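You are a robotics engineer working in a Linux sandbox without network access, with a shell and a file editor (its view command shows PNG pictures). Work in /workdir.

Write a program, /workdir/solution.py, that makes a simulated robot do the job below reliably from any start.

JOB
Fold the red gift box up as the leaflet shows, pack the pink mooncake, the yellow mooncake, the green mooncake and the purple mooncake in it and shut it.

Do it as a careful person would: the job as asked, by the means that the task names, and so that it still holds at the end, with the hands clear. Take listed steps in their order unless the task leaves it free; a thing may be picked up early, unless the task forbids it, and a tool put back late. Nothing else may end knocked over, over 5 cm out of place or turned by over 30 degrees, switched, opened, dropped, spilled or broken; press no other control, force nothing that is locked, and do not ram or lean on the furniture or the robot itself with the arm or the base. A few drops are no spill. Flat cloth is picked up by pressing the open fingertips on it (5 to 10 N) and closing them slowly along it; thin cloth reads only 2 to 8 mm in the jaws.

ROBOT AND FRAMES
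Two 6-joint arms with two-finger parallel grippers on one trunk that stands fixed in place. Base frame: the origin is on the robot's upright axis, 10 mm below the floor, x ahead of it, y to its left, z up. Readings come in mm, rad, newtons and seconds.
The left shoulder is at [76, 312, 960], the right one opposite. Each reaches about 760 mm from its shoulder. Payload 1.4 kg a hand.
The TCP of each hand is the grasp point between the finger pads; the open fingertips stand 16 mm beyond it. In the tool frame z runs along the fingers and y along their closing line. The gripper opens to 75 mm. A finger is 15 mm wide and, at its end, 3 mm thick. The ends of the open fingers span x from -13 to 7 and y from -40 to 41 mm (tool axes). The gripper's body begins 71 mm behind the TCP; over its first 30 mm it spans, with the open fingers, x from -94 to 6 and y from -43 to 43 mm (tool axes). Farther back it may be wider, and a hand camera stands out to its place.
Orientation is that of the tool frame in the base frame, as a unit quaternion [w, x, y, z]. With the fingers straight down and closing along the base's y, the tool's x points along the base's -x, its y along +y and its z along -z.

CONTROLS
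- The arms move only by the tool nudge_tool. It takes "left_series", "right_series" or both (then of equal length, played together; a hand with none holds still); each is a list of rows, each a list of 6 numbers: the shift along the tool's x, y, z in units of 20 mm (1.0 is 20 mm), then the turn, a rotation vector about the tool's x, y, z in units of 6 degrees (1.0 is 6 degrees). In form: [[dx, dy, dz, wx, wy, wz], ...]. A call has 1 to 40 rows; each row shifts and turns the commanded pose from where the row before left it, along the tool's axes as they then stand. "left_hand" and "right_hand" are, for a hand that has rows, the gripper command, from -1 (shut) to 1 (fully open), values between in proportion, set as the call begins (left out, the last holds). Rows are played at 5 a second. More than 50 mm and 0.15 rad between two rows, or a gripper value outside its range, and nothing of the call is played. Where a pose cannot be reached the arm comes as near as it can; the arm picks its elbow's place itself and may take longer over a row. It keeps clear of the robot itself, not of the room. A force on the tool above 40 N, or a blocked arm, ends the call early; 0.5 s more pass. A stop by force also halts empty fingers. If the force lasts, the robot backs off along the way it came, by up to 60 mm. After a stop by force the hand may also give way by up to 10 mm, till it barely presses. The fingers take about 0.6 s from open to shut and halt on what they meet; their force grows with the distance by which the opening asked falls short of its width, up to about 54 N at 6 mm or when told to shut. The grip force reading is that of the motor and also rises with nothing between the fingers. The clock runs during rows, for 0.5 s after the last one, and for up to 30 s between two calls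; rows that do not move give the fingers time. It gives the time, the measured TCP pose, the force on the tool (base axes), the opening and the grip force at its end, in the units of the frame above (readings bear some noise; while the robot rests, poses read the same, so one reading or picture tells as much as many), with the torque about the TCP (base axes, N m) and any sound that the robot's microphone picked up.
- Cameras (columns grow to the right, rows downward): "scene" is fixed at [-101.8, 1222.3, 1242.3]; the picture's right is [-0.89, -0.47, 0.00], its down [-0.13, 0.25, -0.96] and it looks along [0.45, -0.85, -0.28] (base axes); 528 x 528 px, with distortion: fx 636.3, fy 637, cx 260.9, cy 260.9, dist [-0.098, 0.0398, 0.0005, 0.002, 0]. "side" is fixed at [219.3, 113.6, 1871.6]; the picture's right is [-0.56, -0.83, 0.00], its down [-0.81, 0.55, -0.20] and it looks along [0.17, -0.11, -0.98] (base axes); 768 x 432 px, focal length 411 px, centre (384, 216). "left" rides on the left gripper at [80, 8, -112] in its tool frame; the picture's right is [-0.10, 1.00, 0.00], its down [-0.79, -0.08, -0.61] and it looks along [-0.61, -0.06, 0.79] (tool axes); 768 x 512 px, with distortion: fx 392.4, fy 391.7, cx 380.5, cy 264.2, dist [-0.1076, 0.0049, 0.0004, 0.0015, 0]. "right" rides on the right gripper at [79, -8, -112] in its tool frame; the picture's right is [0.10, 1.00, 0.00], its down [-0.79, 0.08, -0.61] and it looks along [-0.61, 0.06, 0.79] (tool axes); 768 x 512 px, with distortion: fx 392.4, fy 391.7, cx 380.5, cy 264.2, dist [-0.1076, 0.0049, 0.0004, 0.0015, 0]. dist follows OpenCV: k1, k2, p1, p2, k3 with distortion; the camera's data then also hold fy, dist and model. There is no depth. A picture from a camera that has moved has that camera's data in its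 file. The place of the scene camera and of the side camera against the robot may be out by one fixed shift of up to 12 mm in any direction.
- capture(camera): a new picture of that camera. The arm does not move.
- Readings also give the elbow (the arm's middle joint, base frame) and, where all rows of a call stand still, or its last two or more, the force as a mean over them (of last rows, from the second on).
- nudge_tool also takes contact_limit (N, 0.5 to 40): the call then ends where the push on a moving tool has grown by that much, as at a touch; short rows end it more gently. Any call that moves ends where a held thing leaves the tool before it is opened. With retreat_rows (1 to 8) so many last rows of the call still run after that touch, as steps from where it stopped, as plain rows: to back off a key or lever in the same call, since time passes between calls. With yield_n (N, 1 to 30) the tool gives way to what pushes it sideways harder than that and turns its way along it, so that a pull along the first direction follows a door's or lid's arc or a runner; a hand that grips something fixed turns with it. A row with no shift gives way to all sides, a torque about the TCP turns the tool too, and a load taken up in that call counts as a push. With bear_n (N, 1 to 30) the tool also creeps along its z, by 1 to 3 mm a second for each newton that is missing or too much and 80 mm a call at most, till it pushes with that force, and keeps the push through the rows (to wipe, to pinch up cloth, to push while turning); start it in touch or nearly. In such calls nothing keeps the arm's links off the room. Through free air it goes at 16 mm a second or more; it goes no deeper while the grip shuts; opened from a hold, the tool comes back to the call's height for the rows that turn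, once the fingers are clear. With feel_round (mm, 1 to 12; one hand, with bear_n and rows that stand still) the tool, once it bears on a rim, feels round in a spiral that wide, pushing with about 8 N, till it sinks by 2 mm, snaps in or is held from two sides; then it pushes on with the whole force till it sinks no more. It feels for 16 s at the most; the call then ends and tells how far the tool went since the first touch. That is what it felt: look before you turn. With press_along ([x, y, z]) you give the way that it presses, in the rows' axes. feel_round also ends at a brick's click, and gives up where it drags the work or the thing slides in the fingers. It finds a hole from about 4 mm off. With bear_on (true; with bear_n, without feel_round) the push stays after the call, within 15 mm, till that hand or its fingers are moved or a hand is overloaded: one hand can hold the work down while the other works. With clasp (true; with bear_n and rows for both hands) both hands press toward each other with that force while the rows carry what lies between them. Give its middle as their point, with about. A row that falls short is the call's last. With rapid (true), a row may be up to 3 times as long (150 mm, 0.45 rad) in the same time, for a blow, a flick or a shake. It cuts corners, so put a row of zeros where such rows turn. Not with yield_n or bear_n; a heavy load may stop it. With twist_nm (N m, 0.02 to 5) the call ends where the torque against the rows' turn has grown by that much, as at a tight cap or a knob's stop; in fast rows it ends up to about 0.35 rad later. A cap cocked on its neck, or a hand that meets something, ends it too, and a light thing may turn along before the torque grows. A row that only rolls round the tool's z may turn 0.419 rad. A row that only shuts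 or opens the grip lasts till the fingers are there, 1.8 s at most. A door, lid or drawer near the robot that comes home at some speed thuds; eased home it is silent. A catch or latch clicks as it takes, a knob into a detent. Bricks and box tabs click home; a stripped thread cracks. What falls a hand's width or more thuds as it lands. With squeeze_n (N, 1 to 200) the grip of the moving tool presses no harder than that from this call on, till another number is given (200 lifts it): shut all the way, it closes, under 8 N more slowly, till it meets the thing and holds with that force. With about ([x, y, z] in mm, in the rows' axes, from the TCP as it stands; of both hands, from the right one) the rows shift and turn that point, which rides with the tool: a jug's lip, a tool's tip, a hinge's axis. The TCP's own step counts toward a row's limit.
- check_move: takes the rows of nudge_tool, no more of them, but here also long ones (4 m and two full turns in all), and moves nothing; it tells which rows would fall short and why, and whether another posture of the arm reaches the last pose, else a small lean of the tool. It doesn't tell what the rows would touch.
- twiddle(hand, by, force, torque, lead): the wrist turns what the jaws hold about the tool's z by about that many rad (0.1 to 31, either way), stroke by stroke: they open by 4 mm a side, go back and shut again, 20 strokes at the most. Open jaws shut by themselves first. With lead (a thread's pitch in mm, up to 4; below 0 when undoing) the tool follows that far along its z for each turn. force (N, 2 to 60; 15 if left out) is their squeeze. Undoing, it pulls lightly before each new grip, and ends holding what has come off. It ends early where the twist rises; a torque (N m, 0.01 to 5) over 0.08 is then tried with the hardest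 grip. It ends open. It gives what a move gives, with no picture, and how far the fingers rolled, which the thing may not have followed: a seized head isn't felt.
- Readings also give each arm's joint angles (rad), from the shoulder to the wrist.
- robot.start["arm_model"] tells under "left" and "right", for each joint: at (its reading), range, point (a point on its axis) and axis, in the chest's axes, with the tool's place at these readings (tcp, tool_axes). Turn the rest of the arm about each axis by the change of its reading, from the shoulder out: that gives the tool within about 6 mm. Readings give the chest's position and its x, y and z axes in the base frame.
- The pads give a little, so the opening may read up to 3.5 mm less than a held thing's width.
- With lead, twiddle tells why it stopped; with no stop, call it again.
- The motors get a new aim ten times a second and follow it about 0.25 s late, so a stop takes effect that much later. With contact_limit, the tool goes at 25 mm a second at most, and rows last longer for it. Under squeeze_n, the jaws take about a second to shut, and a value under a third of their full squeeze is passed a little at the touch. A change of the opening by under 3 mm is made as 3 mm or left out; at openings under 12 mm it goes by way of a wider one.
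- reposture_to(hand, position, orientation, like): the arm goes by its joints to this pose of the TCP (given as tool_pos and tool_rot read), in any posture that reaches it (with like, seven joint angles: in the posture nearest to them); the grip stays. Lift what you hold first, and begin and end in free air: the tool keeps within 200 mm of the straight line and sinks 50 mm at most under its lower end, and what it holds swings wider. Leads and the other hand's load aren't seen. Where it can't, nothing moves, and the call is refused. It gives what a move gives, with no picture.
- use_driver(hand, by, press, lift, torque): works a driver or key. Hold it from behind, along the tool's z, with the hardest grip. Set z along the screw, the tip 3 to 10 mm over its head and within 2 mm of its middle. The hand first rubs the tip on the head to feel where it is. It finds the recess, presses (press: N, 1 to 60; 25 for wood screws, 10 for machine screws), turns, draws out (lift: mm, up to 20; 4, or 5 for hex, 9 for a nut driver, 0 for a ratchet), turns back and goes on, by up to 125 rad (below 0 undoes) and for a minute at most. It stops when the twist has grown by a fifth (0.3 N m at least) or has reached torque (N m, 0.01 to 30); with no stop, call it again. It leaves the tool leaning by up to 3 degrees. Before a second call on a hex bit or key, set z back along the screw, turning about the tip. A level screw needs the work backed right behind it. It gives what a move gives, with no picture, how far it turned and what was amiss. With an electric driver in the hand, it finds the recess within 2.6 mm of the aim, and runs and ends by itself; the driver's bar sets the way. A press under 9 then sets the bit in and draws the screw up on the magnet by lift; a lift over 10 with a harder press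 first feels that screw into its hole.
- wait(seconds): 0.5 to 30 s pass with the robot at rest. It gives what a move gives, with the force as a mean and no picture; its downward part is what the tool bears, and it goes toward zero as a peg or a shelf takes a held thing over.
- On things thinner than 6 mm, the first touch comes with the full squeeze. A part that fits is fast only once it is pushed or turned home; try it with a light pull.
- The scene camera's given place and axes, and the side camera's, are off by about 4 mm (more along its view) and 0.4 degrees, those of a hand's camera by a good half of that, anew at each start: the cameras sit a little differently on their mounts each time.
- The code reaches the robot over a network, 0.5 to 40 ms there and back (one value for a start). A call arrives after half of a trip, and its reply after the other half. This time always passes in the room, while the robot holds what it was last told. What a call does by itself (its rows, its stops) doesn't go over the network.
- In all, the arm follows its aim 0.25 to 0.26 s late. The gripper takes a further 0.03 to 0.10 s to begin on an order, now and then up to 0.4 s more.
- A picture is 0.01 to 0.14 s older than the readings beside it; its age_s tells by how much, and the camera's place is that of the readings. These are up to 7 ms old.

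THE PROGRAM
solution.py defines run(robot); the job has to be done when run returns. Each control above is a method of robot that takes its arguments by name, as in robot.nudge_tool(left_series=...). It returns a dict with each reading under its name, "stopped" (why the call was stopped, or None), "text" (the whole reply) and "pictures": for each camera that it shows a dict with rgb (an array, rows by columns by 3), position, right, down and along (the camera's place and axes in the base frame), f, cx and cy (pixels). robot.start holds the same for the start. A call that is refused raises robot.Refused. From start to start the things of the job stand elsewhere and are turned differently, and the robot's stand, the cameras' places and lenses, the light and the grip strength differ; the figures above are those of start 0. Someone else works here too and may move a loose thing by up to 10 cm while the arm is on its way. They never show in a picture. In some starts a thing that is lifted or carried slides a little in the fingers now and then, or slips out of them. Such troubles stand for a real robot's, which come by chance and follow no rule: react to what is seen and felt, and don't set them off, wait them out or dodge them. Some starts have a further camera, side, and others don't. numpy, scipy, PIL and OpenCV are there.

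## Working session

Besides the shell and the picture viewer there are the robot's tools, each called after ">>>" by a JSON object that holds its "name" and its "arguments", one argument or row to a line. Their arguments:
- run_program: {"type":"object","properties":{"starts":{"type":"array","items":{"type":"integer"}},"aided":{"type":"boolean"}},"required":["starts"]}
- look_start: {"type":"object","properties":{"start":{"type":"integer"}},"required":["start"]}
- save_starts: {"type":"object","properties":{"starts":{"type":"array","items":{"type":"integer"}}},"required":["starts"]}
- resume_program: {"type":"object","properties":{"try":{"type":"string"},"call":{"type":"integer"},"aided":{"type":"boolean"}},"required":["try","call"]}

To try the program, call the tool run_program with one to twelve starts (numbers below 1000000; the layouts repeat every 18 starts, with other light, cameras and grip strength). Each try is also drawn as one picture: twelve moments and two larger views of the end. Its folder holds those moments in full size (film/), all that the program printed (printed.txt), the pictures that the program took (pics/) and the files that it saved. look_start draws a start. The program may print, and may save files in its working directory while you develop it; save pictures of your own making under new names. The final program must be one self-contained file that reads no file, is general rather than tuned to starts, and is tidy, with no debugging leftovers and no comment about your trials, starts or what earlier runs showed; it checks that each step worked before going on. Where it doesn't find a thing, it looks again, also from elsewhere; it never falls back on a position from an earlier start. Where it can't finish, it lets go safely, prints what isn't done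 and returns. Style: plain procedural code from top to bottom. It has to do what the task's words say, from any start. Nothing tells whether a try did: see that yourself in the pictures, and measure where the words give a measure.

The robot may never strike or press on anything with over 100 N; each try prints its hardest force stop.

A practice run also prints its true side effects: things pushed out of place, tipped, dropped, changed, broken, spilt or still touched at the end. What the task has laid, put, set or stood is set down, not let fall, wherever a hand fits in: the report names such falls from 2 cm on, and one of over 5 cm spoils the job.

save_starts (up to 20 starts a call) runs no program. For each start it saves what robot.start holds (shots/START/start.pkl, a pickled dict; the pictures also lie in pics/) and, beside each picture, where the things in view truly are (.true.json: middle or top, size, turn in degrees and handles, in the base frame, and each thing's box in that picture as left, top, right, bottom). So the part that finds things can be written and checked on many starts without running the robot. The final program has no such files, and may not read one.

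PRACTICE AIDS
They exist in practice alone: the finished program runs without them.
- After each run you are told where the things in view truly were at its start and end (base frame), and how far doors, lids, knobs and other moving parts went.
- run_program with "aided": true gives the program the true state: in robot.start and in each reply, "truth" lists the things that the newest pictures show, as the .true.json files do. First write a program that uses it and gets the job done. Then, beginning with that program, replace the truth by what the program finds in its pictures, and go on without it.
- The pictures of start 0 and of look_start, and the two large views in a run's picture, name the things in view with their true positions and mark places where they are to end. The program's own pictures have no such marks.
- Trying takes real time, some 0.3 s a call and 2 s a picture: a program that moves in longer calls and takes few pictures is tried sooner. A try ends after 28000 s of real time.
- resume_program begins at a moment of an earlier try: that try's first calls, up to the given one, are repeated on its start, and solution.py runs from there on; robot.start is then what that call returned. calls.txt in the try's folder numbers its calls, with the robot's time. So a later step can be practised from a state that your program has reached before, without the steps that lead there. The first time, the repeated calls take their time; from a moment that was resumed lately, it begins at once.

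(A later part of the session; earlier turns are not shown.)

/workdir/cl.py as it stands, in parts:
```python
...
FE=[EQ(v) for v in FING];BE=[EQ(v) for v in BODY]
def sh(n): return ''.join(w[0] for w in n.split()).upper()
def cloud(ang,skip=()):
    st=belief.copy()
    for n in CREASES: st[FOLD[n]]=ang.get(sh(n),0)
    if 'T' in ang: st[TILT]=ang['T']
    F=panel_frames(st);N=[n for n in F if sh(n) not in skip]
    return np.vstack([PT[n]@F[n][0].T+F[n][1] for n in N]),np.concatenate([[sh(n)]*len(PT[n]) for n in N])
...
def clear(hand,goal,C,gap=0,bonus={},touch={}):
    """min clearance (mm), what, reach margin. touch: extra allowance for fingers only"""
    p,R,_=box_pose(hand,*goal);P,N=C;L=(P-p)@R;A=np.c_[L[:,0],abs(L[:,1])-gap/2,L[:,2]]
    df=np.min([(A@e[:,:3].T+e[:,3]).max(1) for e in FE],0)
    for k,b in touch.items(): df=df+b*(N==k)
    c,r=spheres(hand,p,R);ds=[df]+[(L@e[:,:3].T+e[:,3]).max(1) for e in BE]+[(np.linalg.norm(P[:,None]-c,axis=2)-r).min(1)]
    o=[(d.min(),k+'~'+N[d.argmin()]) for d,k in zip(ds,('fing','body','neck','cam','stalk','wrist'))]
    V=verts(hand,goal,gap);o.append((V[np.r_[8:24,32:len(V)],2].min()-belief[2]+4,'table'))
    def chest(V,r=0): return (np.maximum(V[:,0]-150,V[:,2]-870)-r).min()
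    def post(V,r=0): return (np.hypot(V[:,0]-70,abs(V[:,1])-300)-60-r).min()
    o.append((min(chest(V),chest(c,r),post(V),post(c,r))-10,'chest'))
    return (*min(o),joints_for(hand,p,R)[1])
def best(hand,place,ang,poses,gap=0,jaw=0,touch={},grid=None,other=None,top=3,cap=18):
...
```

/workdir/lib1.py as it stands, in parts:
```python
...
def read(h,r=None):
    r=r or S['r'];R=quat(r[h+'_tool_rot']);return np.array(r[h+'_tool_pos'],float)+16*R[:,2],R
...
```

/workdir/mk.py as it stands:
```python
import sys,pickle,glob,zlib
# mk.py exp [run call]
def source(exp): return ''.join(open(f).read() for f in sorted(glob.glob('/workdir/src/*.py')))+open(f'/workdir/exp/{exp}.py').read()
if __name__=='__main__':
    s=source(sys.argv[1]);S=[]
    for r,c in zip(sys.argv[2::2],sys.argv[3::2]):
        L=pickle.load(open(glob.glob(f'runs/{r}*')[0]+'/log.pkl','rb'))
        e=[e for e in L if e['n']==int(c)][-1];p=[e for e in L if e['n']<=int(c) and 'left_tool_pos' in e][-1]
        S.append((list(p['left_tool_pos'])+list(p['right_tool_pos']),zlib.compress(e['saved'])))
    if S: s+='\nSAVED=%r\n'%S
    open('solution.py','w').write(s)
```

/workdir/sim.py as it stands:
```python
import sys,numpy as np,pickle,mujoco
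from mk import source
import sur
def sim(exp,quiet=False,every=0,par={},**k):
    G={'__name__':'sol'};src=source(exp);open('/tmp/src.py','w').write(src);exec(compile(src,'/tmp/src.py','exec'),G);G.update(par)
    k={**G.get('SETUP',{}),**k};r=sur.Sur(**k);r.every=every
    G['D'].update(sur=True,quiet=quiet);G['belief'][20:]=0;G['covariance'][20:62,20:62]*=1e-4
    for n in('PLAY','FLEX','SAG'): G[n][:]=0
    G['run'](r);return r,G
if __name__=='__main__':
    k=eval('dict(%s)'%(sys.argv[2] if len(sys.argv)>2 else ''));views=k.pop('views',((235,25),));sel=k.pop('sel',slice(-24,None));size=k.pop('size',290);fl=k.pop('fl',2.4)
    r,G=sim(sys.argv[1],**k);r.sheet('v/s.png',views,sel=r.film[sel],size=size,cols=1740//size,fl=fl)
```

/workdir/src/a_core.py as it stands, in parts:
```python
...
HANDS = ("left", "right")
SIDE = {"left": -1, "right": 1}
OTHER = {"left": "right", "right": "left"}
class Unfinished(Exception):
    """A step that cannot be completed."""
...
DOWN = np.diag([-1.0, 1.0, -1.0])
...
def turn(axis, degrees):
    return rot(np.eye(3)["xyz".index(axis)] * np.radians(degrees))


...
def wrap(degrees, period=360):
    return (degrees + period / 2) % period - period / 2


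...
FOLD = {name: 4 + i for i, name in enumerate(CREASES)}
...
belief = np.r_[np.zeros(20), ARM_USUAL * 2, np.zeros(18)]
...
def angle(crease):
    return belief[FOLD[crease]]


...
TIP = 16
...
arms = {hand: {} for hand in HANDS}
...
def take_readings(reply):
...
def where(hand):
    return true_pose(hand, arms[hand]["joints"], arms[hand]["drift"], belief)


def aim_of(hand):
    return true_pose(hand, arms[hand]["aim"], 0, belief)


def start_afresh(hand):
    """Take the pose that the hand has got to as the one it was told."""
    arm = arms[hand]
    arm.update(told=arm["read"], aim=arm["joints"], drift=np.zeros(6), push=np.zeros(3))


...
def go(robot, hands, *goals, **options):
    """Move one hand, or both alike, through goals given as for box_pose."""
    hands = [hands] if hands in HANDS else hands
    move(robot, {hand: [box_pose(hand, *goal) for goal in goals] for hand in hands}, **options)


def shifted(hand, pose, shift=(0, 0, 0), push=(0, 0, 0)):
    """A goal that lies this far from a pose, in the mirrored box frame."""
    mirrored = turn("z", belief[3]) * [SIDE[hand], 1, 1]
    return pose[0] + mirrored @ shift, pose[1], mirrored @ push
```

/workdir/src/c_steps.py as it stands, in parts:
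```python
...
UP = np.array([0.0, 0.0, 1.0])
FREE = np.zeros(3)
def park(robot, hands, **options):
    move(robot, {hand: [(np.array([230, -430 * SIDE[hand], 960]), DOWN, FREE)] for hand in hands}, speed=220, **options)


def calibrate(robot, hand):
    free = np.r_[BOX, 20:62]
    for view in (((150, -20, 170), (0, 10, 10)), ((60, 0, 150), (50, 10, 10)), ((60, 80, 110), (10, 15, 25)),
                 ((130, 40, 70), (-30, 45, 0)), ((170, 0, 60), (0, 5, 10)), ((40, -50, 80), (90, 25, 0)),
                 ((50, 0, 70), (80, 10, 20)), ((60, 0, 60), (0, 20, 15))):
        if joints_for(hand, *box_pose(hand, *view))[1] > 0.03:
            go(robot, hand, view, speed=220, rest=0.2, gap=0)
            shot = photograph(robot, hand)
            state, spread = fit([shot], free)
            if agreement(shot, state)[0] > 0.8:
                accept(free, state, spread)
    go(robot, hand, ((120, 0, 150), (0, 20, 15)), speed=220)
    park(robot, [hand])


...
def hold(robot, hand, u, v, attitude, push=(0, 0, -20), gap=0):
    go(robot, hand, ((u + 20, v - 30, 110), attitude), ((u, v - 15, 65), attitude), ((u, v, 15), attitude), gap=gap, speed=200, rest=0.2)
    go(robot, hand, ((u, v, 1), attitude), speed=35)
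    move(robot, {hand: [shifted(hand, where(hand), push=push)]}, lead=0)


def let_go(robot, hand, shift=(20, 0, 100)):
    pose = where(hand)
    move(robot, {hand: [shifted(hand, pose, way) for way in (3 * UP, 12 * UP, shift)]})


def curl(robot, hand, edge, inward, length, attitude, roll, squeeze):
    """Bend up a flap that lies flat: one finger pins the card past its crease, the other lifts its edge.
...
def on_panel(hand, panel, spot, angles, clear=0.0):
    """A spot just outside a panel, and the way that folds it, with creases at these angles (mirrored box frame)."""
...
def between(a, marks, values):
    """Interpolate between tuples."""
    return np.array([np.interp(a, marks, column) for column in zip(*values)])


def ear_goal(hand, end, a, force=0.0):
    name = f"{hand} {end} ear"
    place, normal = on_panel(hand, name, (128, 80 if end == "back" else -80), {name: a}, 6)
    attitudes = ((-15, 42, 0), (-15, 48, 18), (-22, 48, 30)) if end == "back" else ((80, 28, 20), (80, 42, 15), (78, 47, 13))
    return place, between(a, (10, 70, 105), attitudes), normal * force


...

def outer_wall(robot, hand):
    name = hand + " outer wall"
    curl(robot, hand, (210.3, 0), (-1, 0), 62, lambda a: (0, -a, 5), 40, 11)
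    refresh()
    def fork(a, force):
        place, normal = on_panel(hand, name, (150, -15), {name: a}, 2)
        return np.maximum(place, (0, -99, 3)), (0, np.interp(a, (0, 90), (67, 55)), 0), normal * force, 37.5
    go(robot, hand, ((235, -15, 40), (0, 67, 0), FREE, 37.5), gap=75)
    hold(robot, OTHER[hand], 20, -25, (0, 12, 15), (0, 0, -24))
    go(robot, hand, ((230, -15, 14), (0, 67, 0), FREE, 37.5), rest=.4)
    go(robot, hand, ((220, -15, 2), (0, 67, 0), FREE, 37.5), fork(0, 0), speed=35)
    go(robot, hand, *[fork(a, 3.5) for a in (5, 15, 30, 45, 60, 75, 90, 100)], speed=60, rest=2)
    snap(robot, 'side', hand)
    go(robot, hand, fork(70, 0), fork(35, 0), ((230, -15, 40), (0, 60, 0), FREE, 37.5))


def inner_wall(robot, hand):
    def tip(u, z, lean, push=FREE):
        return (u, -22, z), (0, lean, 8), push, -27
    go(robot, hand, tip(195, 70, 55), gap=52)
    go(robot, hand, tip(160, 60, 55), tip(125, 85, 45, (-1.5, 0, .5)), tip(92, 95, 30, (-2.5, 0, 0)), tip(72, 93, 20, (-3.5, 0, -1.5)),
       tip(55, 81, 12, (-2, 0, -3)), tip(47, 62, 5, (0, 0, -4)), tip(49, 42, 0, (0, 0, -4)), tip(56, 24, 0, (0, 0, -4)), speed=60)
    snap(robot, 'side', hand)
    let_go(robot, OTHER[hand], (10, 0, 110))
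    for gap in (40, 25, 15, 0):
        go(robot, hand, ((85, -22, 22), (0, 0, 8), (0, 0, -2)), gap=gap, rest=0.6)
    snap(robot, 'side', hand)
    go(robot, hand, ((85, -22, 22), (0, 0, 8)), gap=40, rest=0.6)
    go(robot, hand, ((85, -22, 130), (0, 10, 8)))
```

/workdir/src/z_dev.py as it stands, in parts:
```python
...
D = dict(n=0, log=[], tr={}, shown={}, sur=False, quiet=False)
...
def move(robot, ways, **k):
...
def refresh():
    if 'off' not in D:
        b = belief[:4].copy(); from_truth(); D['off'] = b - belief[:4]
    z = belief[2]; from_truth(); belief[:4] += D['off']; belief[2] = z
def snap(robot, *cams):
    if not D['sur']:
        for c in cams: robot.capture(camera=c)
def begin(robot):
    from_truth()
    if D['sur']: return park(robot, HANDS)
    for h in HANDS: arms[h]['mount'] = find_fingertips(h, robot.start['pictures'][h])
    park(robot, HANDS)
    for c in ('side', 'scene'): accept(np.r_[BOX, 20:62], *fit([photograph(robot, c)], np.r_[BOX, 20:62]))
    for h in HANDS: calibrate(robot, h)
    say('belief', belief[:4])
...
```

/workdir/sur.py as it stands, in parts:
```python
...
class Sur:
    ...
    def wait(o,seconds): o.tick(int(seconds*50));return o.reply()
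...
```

```bash
cd /workdir && python3 - <<'E'
s=open('src/c_steps.py').read()
s=s.replace('''def calibrate(''','''def reset_arm(robot, hand):
    """Bring a hand that is in free air to its parking place by its joints, so that its command is known again."""
    place = np.array([230, -430 * SIDE[hand], 960.0])
    take_readings(robot.reposture_to(hand=hand, position=(place + TIP * UP).tolist(), orientation=[0, 0, 1, 0]))
    start_afresh(hand)
    arms[hand]["told"] = (place, DOWN)


def calibrate(''')
a=s.index('def outer_wall(')
s=s[:a]+'''def outer_wall(robot, hand):
    name = hand + " outer wall"
    curl(robot, hand, (210.3, -5), (-1, 0), 62, lambda a: (0, -a, 22), 40, 11)
    refresh()
    if angle(name) + angle(hand + " wall top") + angle(hand + " inner wall") < 10: raise Unfinished('curl')
    def fork(a, force):
        place, normal = on_panel(hand, name, (150, -22), {name: a}, 2)
        return np.maximum(place, (0, -99, 3)), between(a, (0, 90), ((0, 67, 0), (0, 55, 20))), normal * force, 37.5
    go(robot, hand, ((235, -22, 50), (0, 67, 0), FREE, 37.5), gap=75)
    hold(robot, OTHER[hand], 35, -20, (0, 15, 22), (0, 0, -20))
    go(robot, hand, ((230, -22, 14), (0, 67, 0), FREE, 37.5), rest=.4)
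    go(robot, hand, ((220, -22, 2), (0, 67, 0), FREE, 37.5), fork(0, 0), speed=35)
    go(robot, hand, *[fork(a, 3) for a in (5, 15, 30, 45, 60, 75, 90, 100)], speed=60, rest=2)
    snap(robot, 'scene', hand)
    go(robot, hand, fork(70, 0), fork(35, 0), ((230, -22, 40), (0, 60, 10), FREE, 37.5))


def inner_wall(robot, hand):
    def tip(u, z, lean, push=FREE):
        return (u, -22, z), (0, lean, 22), push, -27
    go(robot, hand, tip(195, 70, 55), gap=52)
    go(robot, hand, tip(160, 60, 55), tip(125, 85, 45, (-1, 0, .5)), tip(92, 95, 30, (-2, 0, 0)), tip(72, 93, 20, (-3.5, 0, -1.5)),
       tip(55, 81, 12, (-2, 0, -3)), tip(47, 62, 8, (0, 0, -4)), tip(49, 42, 5, (0, 0, -4)), tip(56, 24, 3, (0, 0, -4)), speed=60)
    snap(robot, 'scene', *HANDS)
    let_go(robot, OTHER[hand], (10, -30, 110))
    for gap in (40, 25, 15, 0):
        go(robot, hand, ((85, -22, 22), (0, 0, 22), (0, 0, -2)), gap=gap, rest=0.6)
    snap(robot, 'scene', *HANDS)
    go(robot, hand, ((85, -22, 22), (0, 0, 22)), gap=40, rest=0.6)
    go(robot, hand, ((85, -40, 130), (0, 10, 22)))
'''
open('src/c_steps.py','w').write(s)
E
cat > exp/h4.py <<'E'
SETUP=dict(pose=(392,0,-82),ang={'front wall':88,'back wall':88,'lid':5,'left lid wing':18,'right front ear':68,'right back ear':68})
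def main(robot):
    if D['sur']: begin(robot)
    else:
        start_afresh('right');refresh();robot.wait(seconds=3)
        go(robot,'right', *[ear_goal('right','front', a) for a in (100, 70, 45)], speed=100)
        move(robot, {'right': [shifted('right', aim_of('right'), way) for way in ((40, 0, 10), (70, -10, 90))]})
        let_go(robot,'left',(10,-30,110));reset_arm(robot,'right');park(robot,HANDS,rest=.4);snap(robot,'side')
    refresh();D['split']=('outer_wall','inner_wall')
    outer_wall(robot,'right');refresh();inner_wall(robot,'right');park(robot,HANDS);snap(robot,'side')
E
python3 sim.py h4 | cut -c1-150; python3 mk.py h4 039 168
```

```text
1 park l(448 -101 220)e(-1 -1 1)F(0 -1 0) r(403 -220 220)e(-1 0 0)F(0 0 0) BW=88 FW=88 L=5 LLW=18 RBE=68 RFE=68 RGB=392,0,741/-82 
2 curl r(178 -5 14)e(0 -2 -2)F(1 1 1)  
3 curl r(178 -4 -1)e(0 -4 3)F(-1 -2 6)  Rf0~table Rf0~ROW
4 curl r(179 -8 1)e(0 0 1)F(-3 -1 19)  Rf0~table Rf0~ROW
5 curl r(179 -8 1)e(0 0 1)F(-1 2 12)  Rf0~table Rf0~ROW
6 curl r(179 -8 1)e(0 0 1)F(-1 1 15)  Rf0~table Rf0~ROW
7 curl r(179 -8 1)e(1 -1 1)F(3 -2 24)g62.4/11  Rf0~table Rf0~ROW Rf0~RIW Rf0~RWT
8 curl r(172 -8 4)e(7 -2 0)F(2 -1 4)g58.6/11 RIW=4 RWT=2 Rf0~ROW Rf0~RWT Rf0~RIW
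9 curl r(170 -8 8)e(7 -5 0)F(5 -1 19)g50.5/11 RGB=394,6,741/-84 RIW=13 RWT=0 Rf0~RWT Rf0~RIW
10 curl r(170 -8 8)e(26 -11 2)F(3 1 5)g52.0/5 RGB=396,24,741/-85 RIW=1 Rf0~RIW
11 let_go r(220 -19 60)e(0 2 1)F(0 0 1)g56.5/0 RIW=3 Rf0~RIW
UNFINISHED curl
END t=14 BW=88 FW=88 L=5 LLW=18 RBE=68 RFE=68 RGB=396,25,741/-85 RIW=3
```

```bash
cd /workdir && sed -i 's/(210.3, -5), (-1, 0), 62,/(210.3, -5), (-1, 0), 57,/' src/c_steps.py && python3 mk.py h4 039 168
```

```text
(no output)
```

>>> {"name": "resume_program", "arguments": {
  "try": "039_start2",
  "call": 168,
  "aided": true
}}

```text
start 2: the program ran to its end; ended at 405 s after 65 calls; force stops 0; side effects: none; picture: runs/042_start2/film.png
truly, at the start (base frame, mm): red gift box middle [308.0, 19.0, 747.0], turned -83.0 degrees; pink mooncake middle [507.0, -232.0, 758.0], turned -104.0 degrees; red gift box inside top [312.0, 19.0, 749.0], turned -83.0 degrees; yellow mooncake middle [612.0, -121.0, 758.0], turned -147.0 degrees; green mooncake middle [393.0, 332.0, 758.0], turned -173.0 degrees; purple mooncake middle [520.0, 343.0, 758.0], turned 131.0 degrees; red gift box right wall top middle [326.0, -130.0, 747.0], turned to 0.0 degrees (shut 90.0, open 0.0); red gift box right outer wall middle [322.0, -98.0, 747.0], turned to 0.0 degrees (shut 90.0, open 0.0); red gift box right inner wall middle [330.0, -161.0, 747.0], turned to 0.0 degrees (shut 90.0, open 0.0); red gift box left inner wall middle [285.0, 199.0, 747.0], turned to 0.0 degrees (shut 90.0, open 0.0); red gift box left wall top middle [289.0, 168.0, 747.0], turned to 0.0 degrees (shut 90.0, open 0.0); red gift box right front ear middle [231.0, -105.0, 747.0], turned to -0.0 degrees (shut 90.0, open 0.0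); red gift box left back ear middle [385.0, 143.0, 747.0], turned to 0.0 degrees (shut 90.0, open 0.0); red gift box left outer wall middle [293.0, 136.0, 747.0], turned to 0.0 degrees (shut 90.0, open 0.0); red gift box right back ear middle [413.0, -82.0, 747.0], turned to 0.0 degrees (shut 90.0, open 0.0); red gift box front wall middle [216.0, 7.0, 747.0], turned to 0.0 degrees (shut 90.0, open 0.0)
truly, at the end (base frame, mm): red gift box middle [404.0, 20.0, 747.0], turned -92.0 degrees; pink mooncake middle [512.0, -224.0, 758.0], turned -110.0 degrees; red gift box inside top [408.0, 20.0, 749.0], turned -92.0 degrees; yellow mooncake middle [612.0, -121.0, 758.0], turned -147.0 degrees; green mooncake middle [393.0, 332.0, 758.0], turned -173.0 degrees; purple mooncake middle [520.0, 343.0, 758.0], turned 131.0 degrees; red gift box left inner wall middle [409.0, 202.0, 749.0], turned to 0.0 degrees (shut 90.0, open 0.0); red gift box left front ear middle [336.0, 136.0, 774.0], turned to -0.6 degrees (shut 90.0, open 0.0); red gift box left wall top middle [408.0, 170.0, 748.0], turned to 0.1 degrees (shut 90.0, open 0.0); red gift box left outer wall middle [407.0, 138.0, 748.0], turned to 0.7 degrees (shut 90.0, open 0.0); red gift box right inner wall middle [401.0, -96.0, 821.0], turned to 67.6 degrees (shut 90.0, open 0.0); red gift box right wall top middle [401.0, -108.0, 794.0], turned to 3.6 degrees (shut 90.0, open 0.0); red gift box left lid wing middle [489.0, 116.0, 868.0], turned to 15.9 degrees (shut 90.0, open 0.0); red gift box right front ear middle [358.0, -71.0, 781.0], turned to 75.4 degrees (shut 90.0, open 0.0); red gift box right outer wall middle [401.0, -87.0, 769.0], turned to 49.0 degrees (shut 90.0, open 0.0); red gift box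 left back ear middle [486.0, 130.0, 772.0], turned to -17.3 degrees (shut 90.0, open 0.0)
truly, parts that move: red gift box right wall top turns from 90 (shut) to 0 (open) degrees: 0 at the start, 0 to 16.1 on the way, 3.6 at the end; red gift box right outer wall turns from 90 (shut) to 0 (open) degrees: 0 at the start, -0.1 to 96.3 on the way, 49 at the end; red gift box right inner wall turns from 90 (shut) to 0 (open) degrees: 0 at the start, 0 to 115.7 on the way, 67.6 at the end; red gift box left inner wall turns from 90 (shut) to 0 (open) degrees: 0 at the start, 0 to 0 on the way, 0 at the end; red gift box left wall top turns from 90 (shut) to 0 (open) degrees: 0 at the start, 0 to 0.1 on the way, 0.1 at the end; red gift box right front ear turns from 90 (shut) to 0 (open) degrees: -0 at the start, -0.6 to 119.3 on the way, 75.4 at the end; red gift box left back ear turns from 90 (shut) to 0 (open) degrees: 0 at the start, -40.5 to 0 on the way, -17.3 at the end; red gift box left outer wall turns from 90 (shut) to 0 (open) degrees: 0 at the start, 0 to 0.7 on the way, 0.7 at the end
```

```bash
cd /workdir && ./o - "hold.*  $" | cut -c1-130
```

```text
== runs/042_start2
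170 main r(120 -43 23)e(-2 -7 -6)F(0 2 -1) BW=83 FW=76 GM=393,332,758/-173 L=5 LBE=-18 LLW=16 PM=507,-232,758/-104 PM=520,343,758/
171 main r(190 -53 113)e(-2 5 -4)F(-1 0 0)  
172 let_go l(40 -58 107)e(-3 2 -1)F(0 0 -1)g40.0/0  
174 park l(445 -98 214)e(0 -4 -3)F(-2 -2 -1)g40.0/0 r(406 -222 214)e(-1 -2 1)F(-1 1 -2)  
176 curl r(178 -5 14)e(0 0 0)F(0 -1 1)  
177 curl r(178 -5 -1)e(1 0 1)F(0 0 4)  
178 curl r(179 -5 1)e(0 -6 -4)F(-4 2 15)  
179 curl r(179 -5 1)e(0 -4 -3)F(-1 1 10)  
180 curl r(179 -5 1)e(-1 -4 -3)F(0 0 13)  
181 curl r(179 -5 1)e(-1 -4 -3)F(1 2 12)g66.6/8 RGB=393,-4,747/-82 
182 curl r(174 -5 4)e(1 -4 -4)F(5 -1 18)g66.4/8 RIW=2 RWT=2 
183 curl r(174 -5 9)e(1 -4 -4)F(5 1 18)g64.0/10 RIW=7 RWT=7 
184 curl r(171 -5 13)e(1 -2 -5)F(5 2 18)g63.6/8 RFE=70 RIW=11 RWT=11 
185 curl r(169 -5 17)e(1 -1 -6)F(6 1 20)g62.0/8 RFE=82 RIW=16 RWT=14 
186 curl r(166 -5 21)e(2 -2 -8)F(4 3 19)g56.8/13 BW=87 RBE=73 RFE=89 RGB=395,-1,747/-83 RIW=31 RWT=7 
187 curl r(161 -5 23)e(-1 -3 -9)F(6 0 22)g51.6/9 BW=92 L=1 RBE=75 RFE=93 RGB=405,8,747/-87 RIW=39 RWT=2 
188 curl r(161 -5 23)e(0 -2 -6)F(4 -2 9)g56.8/0 RGB=407,11,747/-88 RIW=16 RWT=0 
189 let_go r(186 -8 67)e(0 0 0)F(-2 2 0)g57.6/0 BW=88 L=4 RBE=69 RFE=67 
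190 outer_w r(220 -22 85)e(3 2 -8)F(-1 -2 -1)  
194 outer_w r(215 -22 49)e(1 -1 0)F(1 0 2)  
195 move r(205 -22 37)e(1 -1 1)F(1 0 1)  
196 move r(135 -22 38)e(3 -2 -5)F(2 2 -3) PM=512,-224,758/-110 ROW=5 
197 move r(135 -22 39)e(1 -2 3)F(2 2 -3) ROW=12 
198 move r(133 -22 49)e(-1 -1 5)F(3 2 -3) BW=84 ROW=23 
199 move r(126 -22 64)e(-1 -2 5)F(2 1 -4) BW=80 RBE=73 ROW=37 
200 move r(115 -22 76)e(-2 -2 4)F(2 3 -2) BW=77 FW=71 RBE=77 RFE=73 ROW=51 
201 move r(102 -22 86)e(-3 -3 3)F(2 3 -2) RBE=82 RFE=79 ROW=65 
202 move r(86 -22 92)e(-4 -3 7)F(2 2 -1) RBE=86 RFE=86 ROW=80 
203 move r(69 -22 93)e(-2 -3 5)F(3 2 0) RBE=92 RFE=91 RIW=18 ROW=91 RWT=3 
204 move r(58 -22 93)e(0 1 5)F(6 -3 3) BW=74 RBE=115 RFE=108 RIW=20 ROW=96 RWT=8 
207 move r(91 -22 90)e(1 6 0)F(0 -1 1) RBE=82 RFE=81 RIW=18 ROW=69 RWT=2 
208 move r(123 -22 68)e(1 1 -2)F(-1 -3 1) RBE=74 RFE=70 ROW=49 
209 move r(211 -22 72)e(0 3 1)F(-2 -2 1)  
210 inner_w r(210 -22 48)e(-3 -15 -1)F(2 2 -2)g51.6/0  
211 move r(175 -22 38)e(0 -3 0)F(0 1 1)g51.6/0  
212 move r(144 -22 66)e(-4 2 6)F(0 0 0)g51.6/0 FW=69 RBE=82 RFE=79 ROW=66 
213 move r(115 -22 81)e(-12 1 9)F(1 0 -1)g51.6/0 RBE=88 RFE=88 RIW=21 ROW=86 RWT=4 
214 move r(97 -22 84)e(-13 0 4)F(3 -2 0)g51.6/0 RBE=94 RFE=93 RIW=30 ROW=91 RWT=9 
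215 move r(82 -22 75)e(-10 -1 2)F(2 -1 3)g51.6/0 RBE=98 RFE=96 RIW=47 RWT=16 
216 move r(74 -22 58)e(-1 -1 -3)F(1 -1 2)g51.6/1 RBE=89 RFE=89 RIW=85 ROW=89 
217 move r(76 -22 40)e(-5 -2 11)F(5 -5 12)g51.4/0 RBE=95 RFE=93 RIW=92 ROW=92 RWT=10 
218 move r(83 -22 23)e(-12 -2 26)F(4 -6 22)g51.6/0  
222 let_go l(49 -59 106)e(-3 4 1)F(1 -1 0) RIW=96 
223 inner_w r(85 -22 22)e(-18 5 26)F(3 -5 16)g41.6/6 FW=71 RBE=92 RGB=413,14,747/-89 RIW=100 
224 inner_w r(85 -22 22)e(-17 11 25)F(3 -5 13)g29.6/21 FW=74 RBE=90 RFE=90 RGB=418,21,747/-88 RIW=112 ROW=90 RWT=9 
225 inner_w r(85 -22 22)e(-16 11 25)F(2 -3 13)g25.0/50 RIW=115 RWT=10 
226 inner_w r(85 -22 22)e(-15 11 25)F(3 -4 14)g23.4/42 FW=76 RWT=13 
230 inner_w r(85 -22 22)e(-16 14 19)F(0 -1 6)g40.2/0 BW=76 
231 inner_w r(85 -40 130)e(-3 2 1)F(0 -1 0)g40.2/0 RBE=76 RFE=75 RGB=404,20,747/-92 RIW=68 ROW=49 RWT=4 
232 park l(416 -167 214)e(0 1 -4)F(-2 -1 -2) r(443 -187 214)e(-2 0 -2)F(-1 -2 -1)g40.2/0  
END t=0 BW=76 FW=76 GM=393,332,758/-173 L=4 LBE=-17 LFE=-1 LLW=16 LOW=1 PM=512,-224,758/-110 PM=520,343,758/131 RBE=76 RFE=75 RGB=
```

```bash
cd /workdir
python3 - <<'E'
s=open('cl.py').read()
s=s.replace("df=df+b*(N==k)","df=df+b*(N==k)*(P[:,2]<belief[2]+ZT[0])").replace("def sh(n)","ZT=[999]\ndef sh(n)")
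s=s.replace("def cloud(ang,skip=()):\n","def cloud(ang,skip=()):\n    if isinstance(ang,list): c=[cloud(a) for a in ang];return np.vstack([x[0] for x in c]),np.concatenate([x[1] for x in c])\n")
s=s.replace("V[:,0]-150,V[:,2]-870","V[:,0]-155,V[:,2]-878")
open('cl.py','w').write(s)
E
cat > t.py <<'E'
from cl import *
from multiprocessing import Pool
ZT[0]=32;PS=[(405,0,-85),(405,0,-95)]
def f(x):
    e,a=x;s=1 if e=='back' else -1;n=f'right {e} ear';pl=on_panel('right',n,(127,82*s),{n:a,'front wall':87,'back wall':87},6)[0]
    return e,a,best('right',pl,[{'FW':w,'BW':w,'L':5,'RLW':l,sh(n):max(a,-22)} for w,l in((80,0),(95,18))],PS,touch={sh(n):25},top=4,grid=(range(-75,151,15),range(0,71,10),range(-30,51,10)))
for r in Pool(8).map(f,[(e,a) for e in('front','back') for a in(-22,10,40,70,100)]): print(*r)
E
time python3 t.py | tr -d "'"; nproc
```

```text
front -22 [((75, 0, 30), (3, fing~RFE)), ((75, 10, 30), (2, fing~RFE)), ((90, 0, 30), (2, fing~RFE)), ((90, 10, 30), (2, fing~RFE))]
front 10 [((105, 0, 40), (6, chest)), ((-75, 0, 40), (5, fing~RFE)), ((-75, 10, 40), (5, fing~RFE)), ((-75, 20, 30), (4, fing~RFE))]
front 40 [((135, 60, 10), (8, fing~RFE)), ((-45, 40, 30), (7, fing~RFE)), ((-30, 50, 30), (7, fing~RFE)), ((-75, 40, 20), (6, fing~RFE))]
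front 70 [((0, 60, 20), (11, fing~RFE)), ((0, 60, 30), (11, fing~RFE)), ((15, 60, 30), (10, fing~RFE)), ((-30, 50, 10), (9, fing~RFE))]
front 100 [((0, 60, 20), (9, fing~RFE)), ((15, 60, 30), (9, fing~RFE)), ((30, 60, 30), (9, table)), ((0, 60, 10), (8, body~RLW))]
back -22 [((150, 60, 40), (2, fing~RBE)), ((150, 70, 30), (2, fing~RBE)), ((-45, 40, 50), (1, fing~RBE)), ((135, 50, 50), (1, fing~RBE))]
back 10 [((30, 60, -10), (1, fing~RBE)), ((60, 60, -10), (1, fing~RBE)), ((75, 60, -10), (1, fing~RBE)), ((-15, 30, -10), (0, fing~RBE))]
back 40 [((0, 60, -10), (6, fing~RBE)), ((0, 60, 0), (6, fing~RBE)), ((15, 60, -10), (6, fing~RBE)), ((30, 70, -10), (6, reach))]
back 70 [((0, 60, -10), (10, fing~RBE)), ((0, 60, 0), (9, fing~RBE)), ((30, 70, 0), (9, body~RIW)), ((-30, 50, 0), (8, fing~RBE))]
back 100 [((-15, 60, 20), (10, fing~RBE)), ((-15, 60, 30), (10, fing~RBE)), ((15, 60, 40), (10, body~RLW)), ((-15, 60, 10), (9, body~RLW))]
2
real	0m29.444s
user	0m53.577s
sys	0m4.315s
```

```bash
cd /workdir && python3 - <<'E'
s=open('src/c_steps.py').read()
a=s.index('def ear_goal(');b=s.index('def outer_wall(')
s=s[:a]+'''def clasp(robot, hand, u=20):
    """Take the upright front wall between the jaws."""
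    attitude = (90, 28, 0)
    v = on_panel(hand, "front wall", (u, -115), {})[0][1]
    go(robot, hand, ((u + 30, v - 10, 120), attitude), ((u, v, 70), attitude), gap=45, speed=200, rest=0.2)
    go(robot, hand, ((u, -65, 24), attitude), speed=70)
    go(robot, hand, ((u, -64, 24), attitude), gap=0, squeeze_n=25, rest=1.0)


def unclasp(robot, hand):
    pose = where(hand)
    move(robot, {hand: [shifted(hand, pose, 2 * UP)]})
    move(robot, {hand: [shifted(hand, pose, 2 * UP)]}, gap=45, squeeze_n=200, rest=0.2)
    move(robot, {hand: [shifted(hand, pose, way) for way in (55 * UP, (60, -15, 100))]})


def carry(robot, hand, x, y, heading):
    """Slide the clasped box to a place."""
    place, tool = aim_of(hand)
    swing = turn("z", wrap(heading - belief[3]))
    move(robot, {hand: [([x, y, belief[2]] + swing @ (place - belief[:3]), swing @ tool, FREE)]}, speed=70, rest=0.2)
    belief[[0, 1, 3]] = x, y, heading


def ear_goal(hand, end, a, force=0.0):
    name = f"{hand} {end} ear"
    place, normal = on_panel(hand, name, (126, 83 if end == "back" else -83), {name: a}, 6)
    return place, (0, 60, np.interp(a, (50, 100), (0, 15))), normal * force


def ears(robot, hand):
    other = OTHER[hand]
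    move(robot, {other: [shifted(other, where(other), push=-15 * UP)]}, lead=0)
    belief[FOLD["front wall"]] = 90
    for end in ("front", "back"):
        start = ear_goal(hand, end, angle(f"{hand} {end} ear") - (45 if end == "front" else 25))[0] * [0, 1, 1]
        go(robot, hand, ((230, 0, 90), (0, 60, 0)), gap=0)
        go(robot, hand, *[(start + way, (0, 60, 0)) for way in ((185, 0, 15), (122, 0, 3))], speed=100, rest=0.2)
        go(robot, hand, *[ear_goal(hand, end, a, 1.2) for a in (-10, 10, 30, 55, 80, 104)], speed=60, rest=3)
        go(robot, hand, *[ear_goal(hand, end, a) for a in (70, 40)], speed=100)
        move(robot, {hand: [shifted(hand, aim_of(hand), (60, 0, 20))]})


'''+s[b:]
s=s.replace("(0, -a, 22), 40, 11)","(0, -a, 22), 30, 11)")
open('src/c_steps.py','w').write(s)
E
cat > exp/h2.py <<'E'
SETUP=dict(pose=(392,0,-83),ang={'front wall':84,'back wall':90,'lid':5,'left lid wing':18,'left back ear':-22,'left front ear':-15})
def main(robot):
    if D['sur']: begin(robot)
    for h in ('right','left'):
        refresh();clasp(robot,OTHER[h]);carry(robot,OTHER[h],412,25,-90);refresh()
        D['split']=('ears',)*(h=='right');ears(robot,h);unclasp(robot,OTHER[h]);park(robot,HANDS);snap(robot,'side')
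E
python3 sim.py h2 | cut -c1-150 | grep "~\|LIM\|END" | grep -v "   Lf0~FW Lf1~FW Lf2~FW$" | tail -22;python3 mk.py h2 041 161; grep -n "^16[01] " runs/041*/calls.txt
```

```text
27 move r(81 23 20)e(0 1 -1)F(2 -2 0) BW=90 RBE=98 Lf0~FW Lf1~FW Lf2~FW Lf3~FW Rf0~RBE
28 move r(105 28 20)e(1 6 0)F(1 1 -1) BW=92 RBE=63 Lf0~FW Lf1~FW Lf2~FW Lf3~FW Rf0~RBE
29 move r(120 42 20)e(0 2 -1)F(1 0 0) BW=90 RBE=54 Lf0~FW Lf1~FW Lf2~FW Lf3~FW Rf0~RBE
30 ears r(180 42 40)e(0 2 0)F(0 -1 1)  Lf0~FW Lf1~FW Lf2~FW Lf3~FW
31 unclasp l(23 -66 23)e(0 0 -2)F(1 0 0)g2.3/25  Lf0~FW Lf1~FW Lf2~FW Lf3~FW
32 unclasp l(23 -66 23)e(0 -1 -2)F(0 0 0)g44.7/0 FW=84 Lf0~FW Lf1~FW Lf2~FW Lf3~FW
37 clasp r(20 -64 24)e(1 3 0)F(0 -1 0)g2.3/25 FW=89 Rf1~FW Rf2~FW Rf3~FW Rf0~FW
38 carry r(21 -69 24)e(1 2 0)F(0 1 0)g2.3/25 RGB=413,26,742/-90 Rf0~FW Rf1~FW Rf2~FW Rf3~FW
39 ears r(21 -63 24)e(2 -1 -2)F(1 0 13)g2.3/25  Rf0~FW Rf1~FW Rf2~FW Rf3~FW
40 ears l(230 0 90)e(1 0 -1)F(0 0 0)  Rf0~FW Rf1~FW Rf2~FW Rf3~FW
41 ears l(122 -101 23)e(2 -2 1)F(6 1 1) LFE=-7 Rf0~FW Rf1~FW Rf2~FW Rf3~FW Lf1~LFE
42 ears l(81 -23 20)e(1 -6 -1)F(2 -1 1) LFE=96 Rf0~FW Rf1~FW Rf2~FW Rf3~FW Lf1~LFE Lf0~LFE
43 ears l(120 -42 20)e(0 1 -1)F(0 0 -1) LFE=53 RGB=412,23,741/-90 Rf0~FW Rf1~FW Rf2~FW Rf3~FW Lf0~LFE
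44 ears l(180 -42 40)e(0 1 -1)F(0 0 -1)  Rf0~FW Rf1~FW Rf2~FW Rf3~FW
45 ears l(230 0 90)e(0 1 -2)F(0 0 0)  Rf0~FW Rf1~FW Rf2~FW Rf3~FW
46 ears l(122 92 23)e(0 0 1)F(0 1 0)  Rf0~FW Rf1~FW Rf2~FW Rf3~FW
47 ears l(81 23 20)e(1 2 -1)F(1 -1 0) LBE=95 Rf0~FW Rf1~FW Rf2~FW Rf3~FW Lf1~LBE Lf0~LBE
48 ears l(120 42 20)e(0 2 -1)F(-1 1 1) LBE=52 Rf0~FW Rf1~FW Rf2~FW Rf3~FW Lf0~LBE
49 ears l(180 42 40)e(0 1 -1)F(0 0 0)  Rf0~FW Rf1~FW Rf2~FW Rf3~FW
50 unclasp r(25 -64 24)e(1 0 0)F(0 0 0)g2.3/25  Rf0~FW Rf1~FW Rf2~FW Rf3~FW
51 unclasp r(25 -64 24)e(2 -1 0)F(0 0 0)g44.7/0 FW=84 Rf0~FW Rf1~FW Rf2~FW Rf3~FW
END t=92 BW=90 FW=84 L=5 LBE=52 LFE=53 LLW=18 RBE=54 RFE=56 RGB=412,23,741/-89
160:160 285.3 s nudge_tool
161:161 285.3 s capture
```

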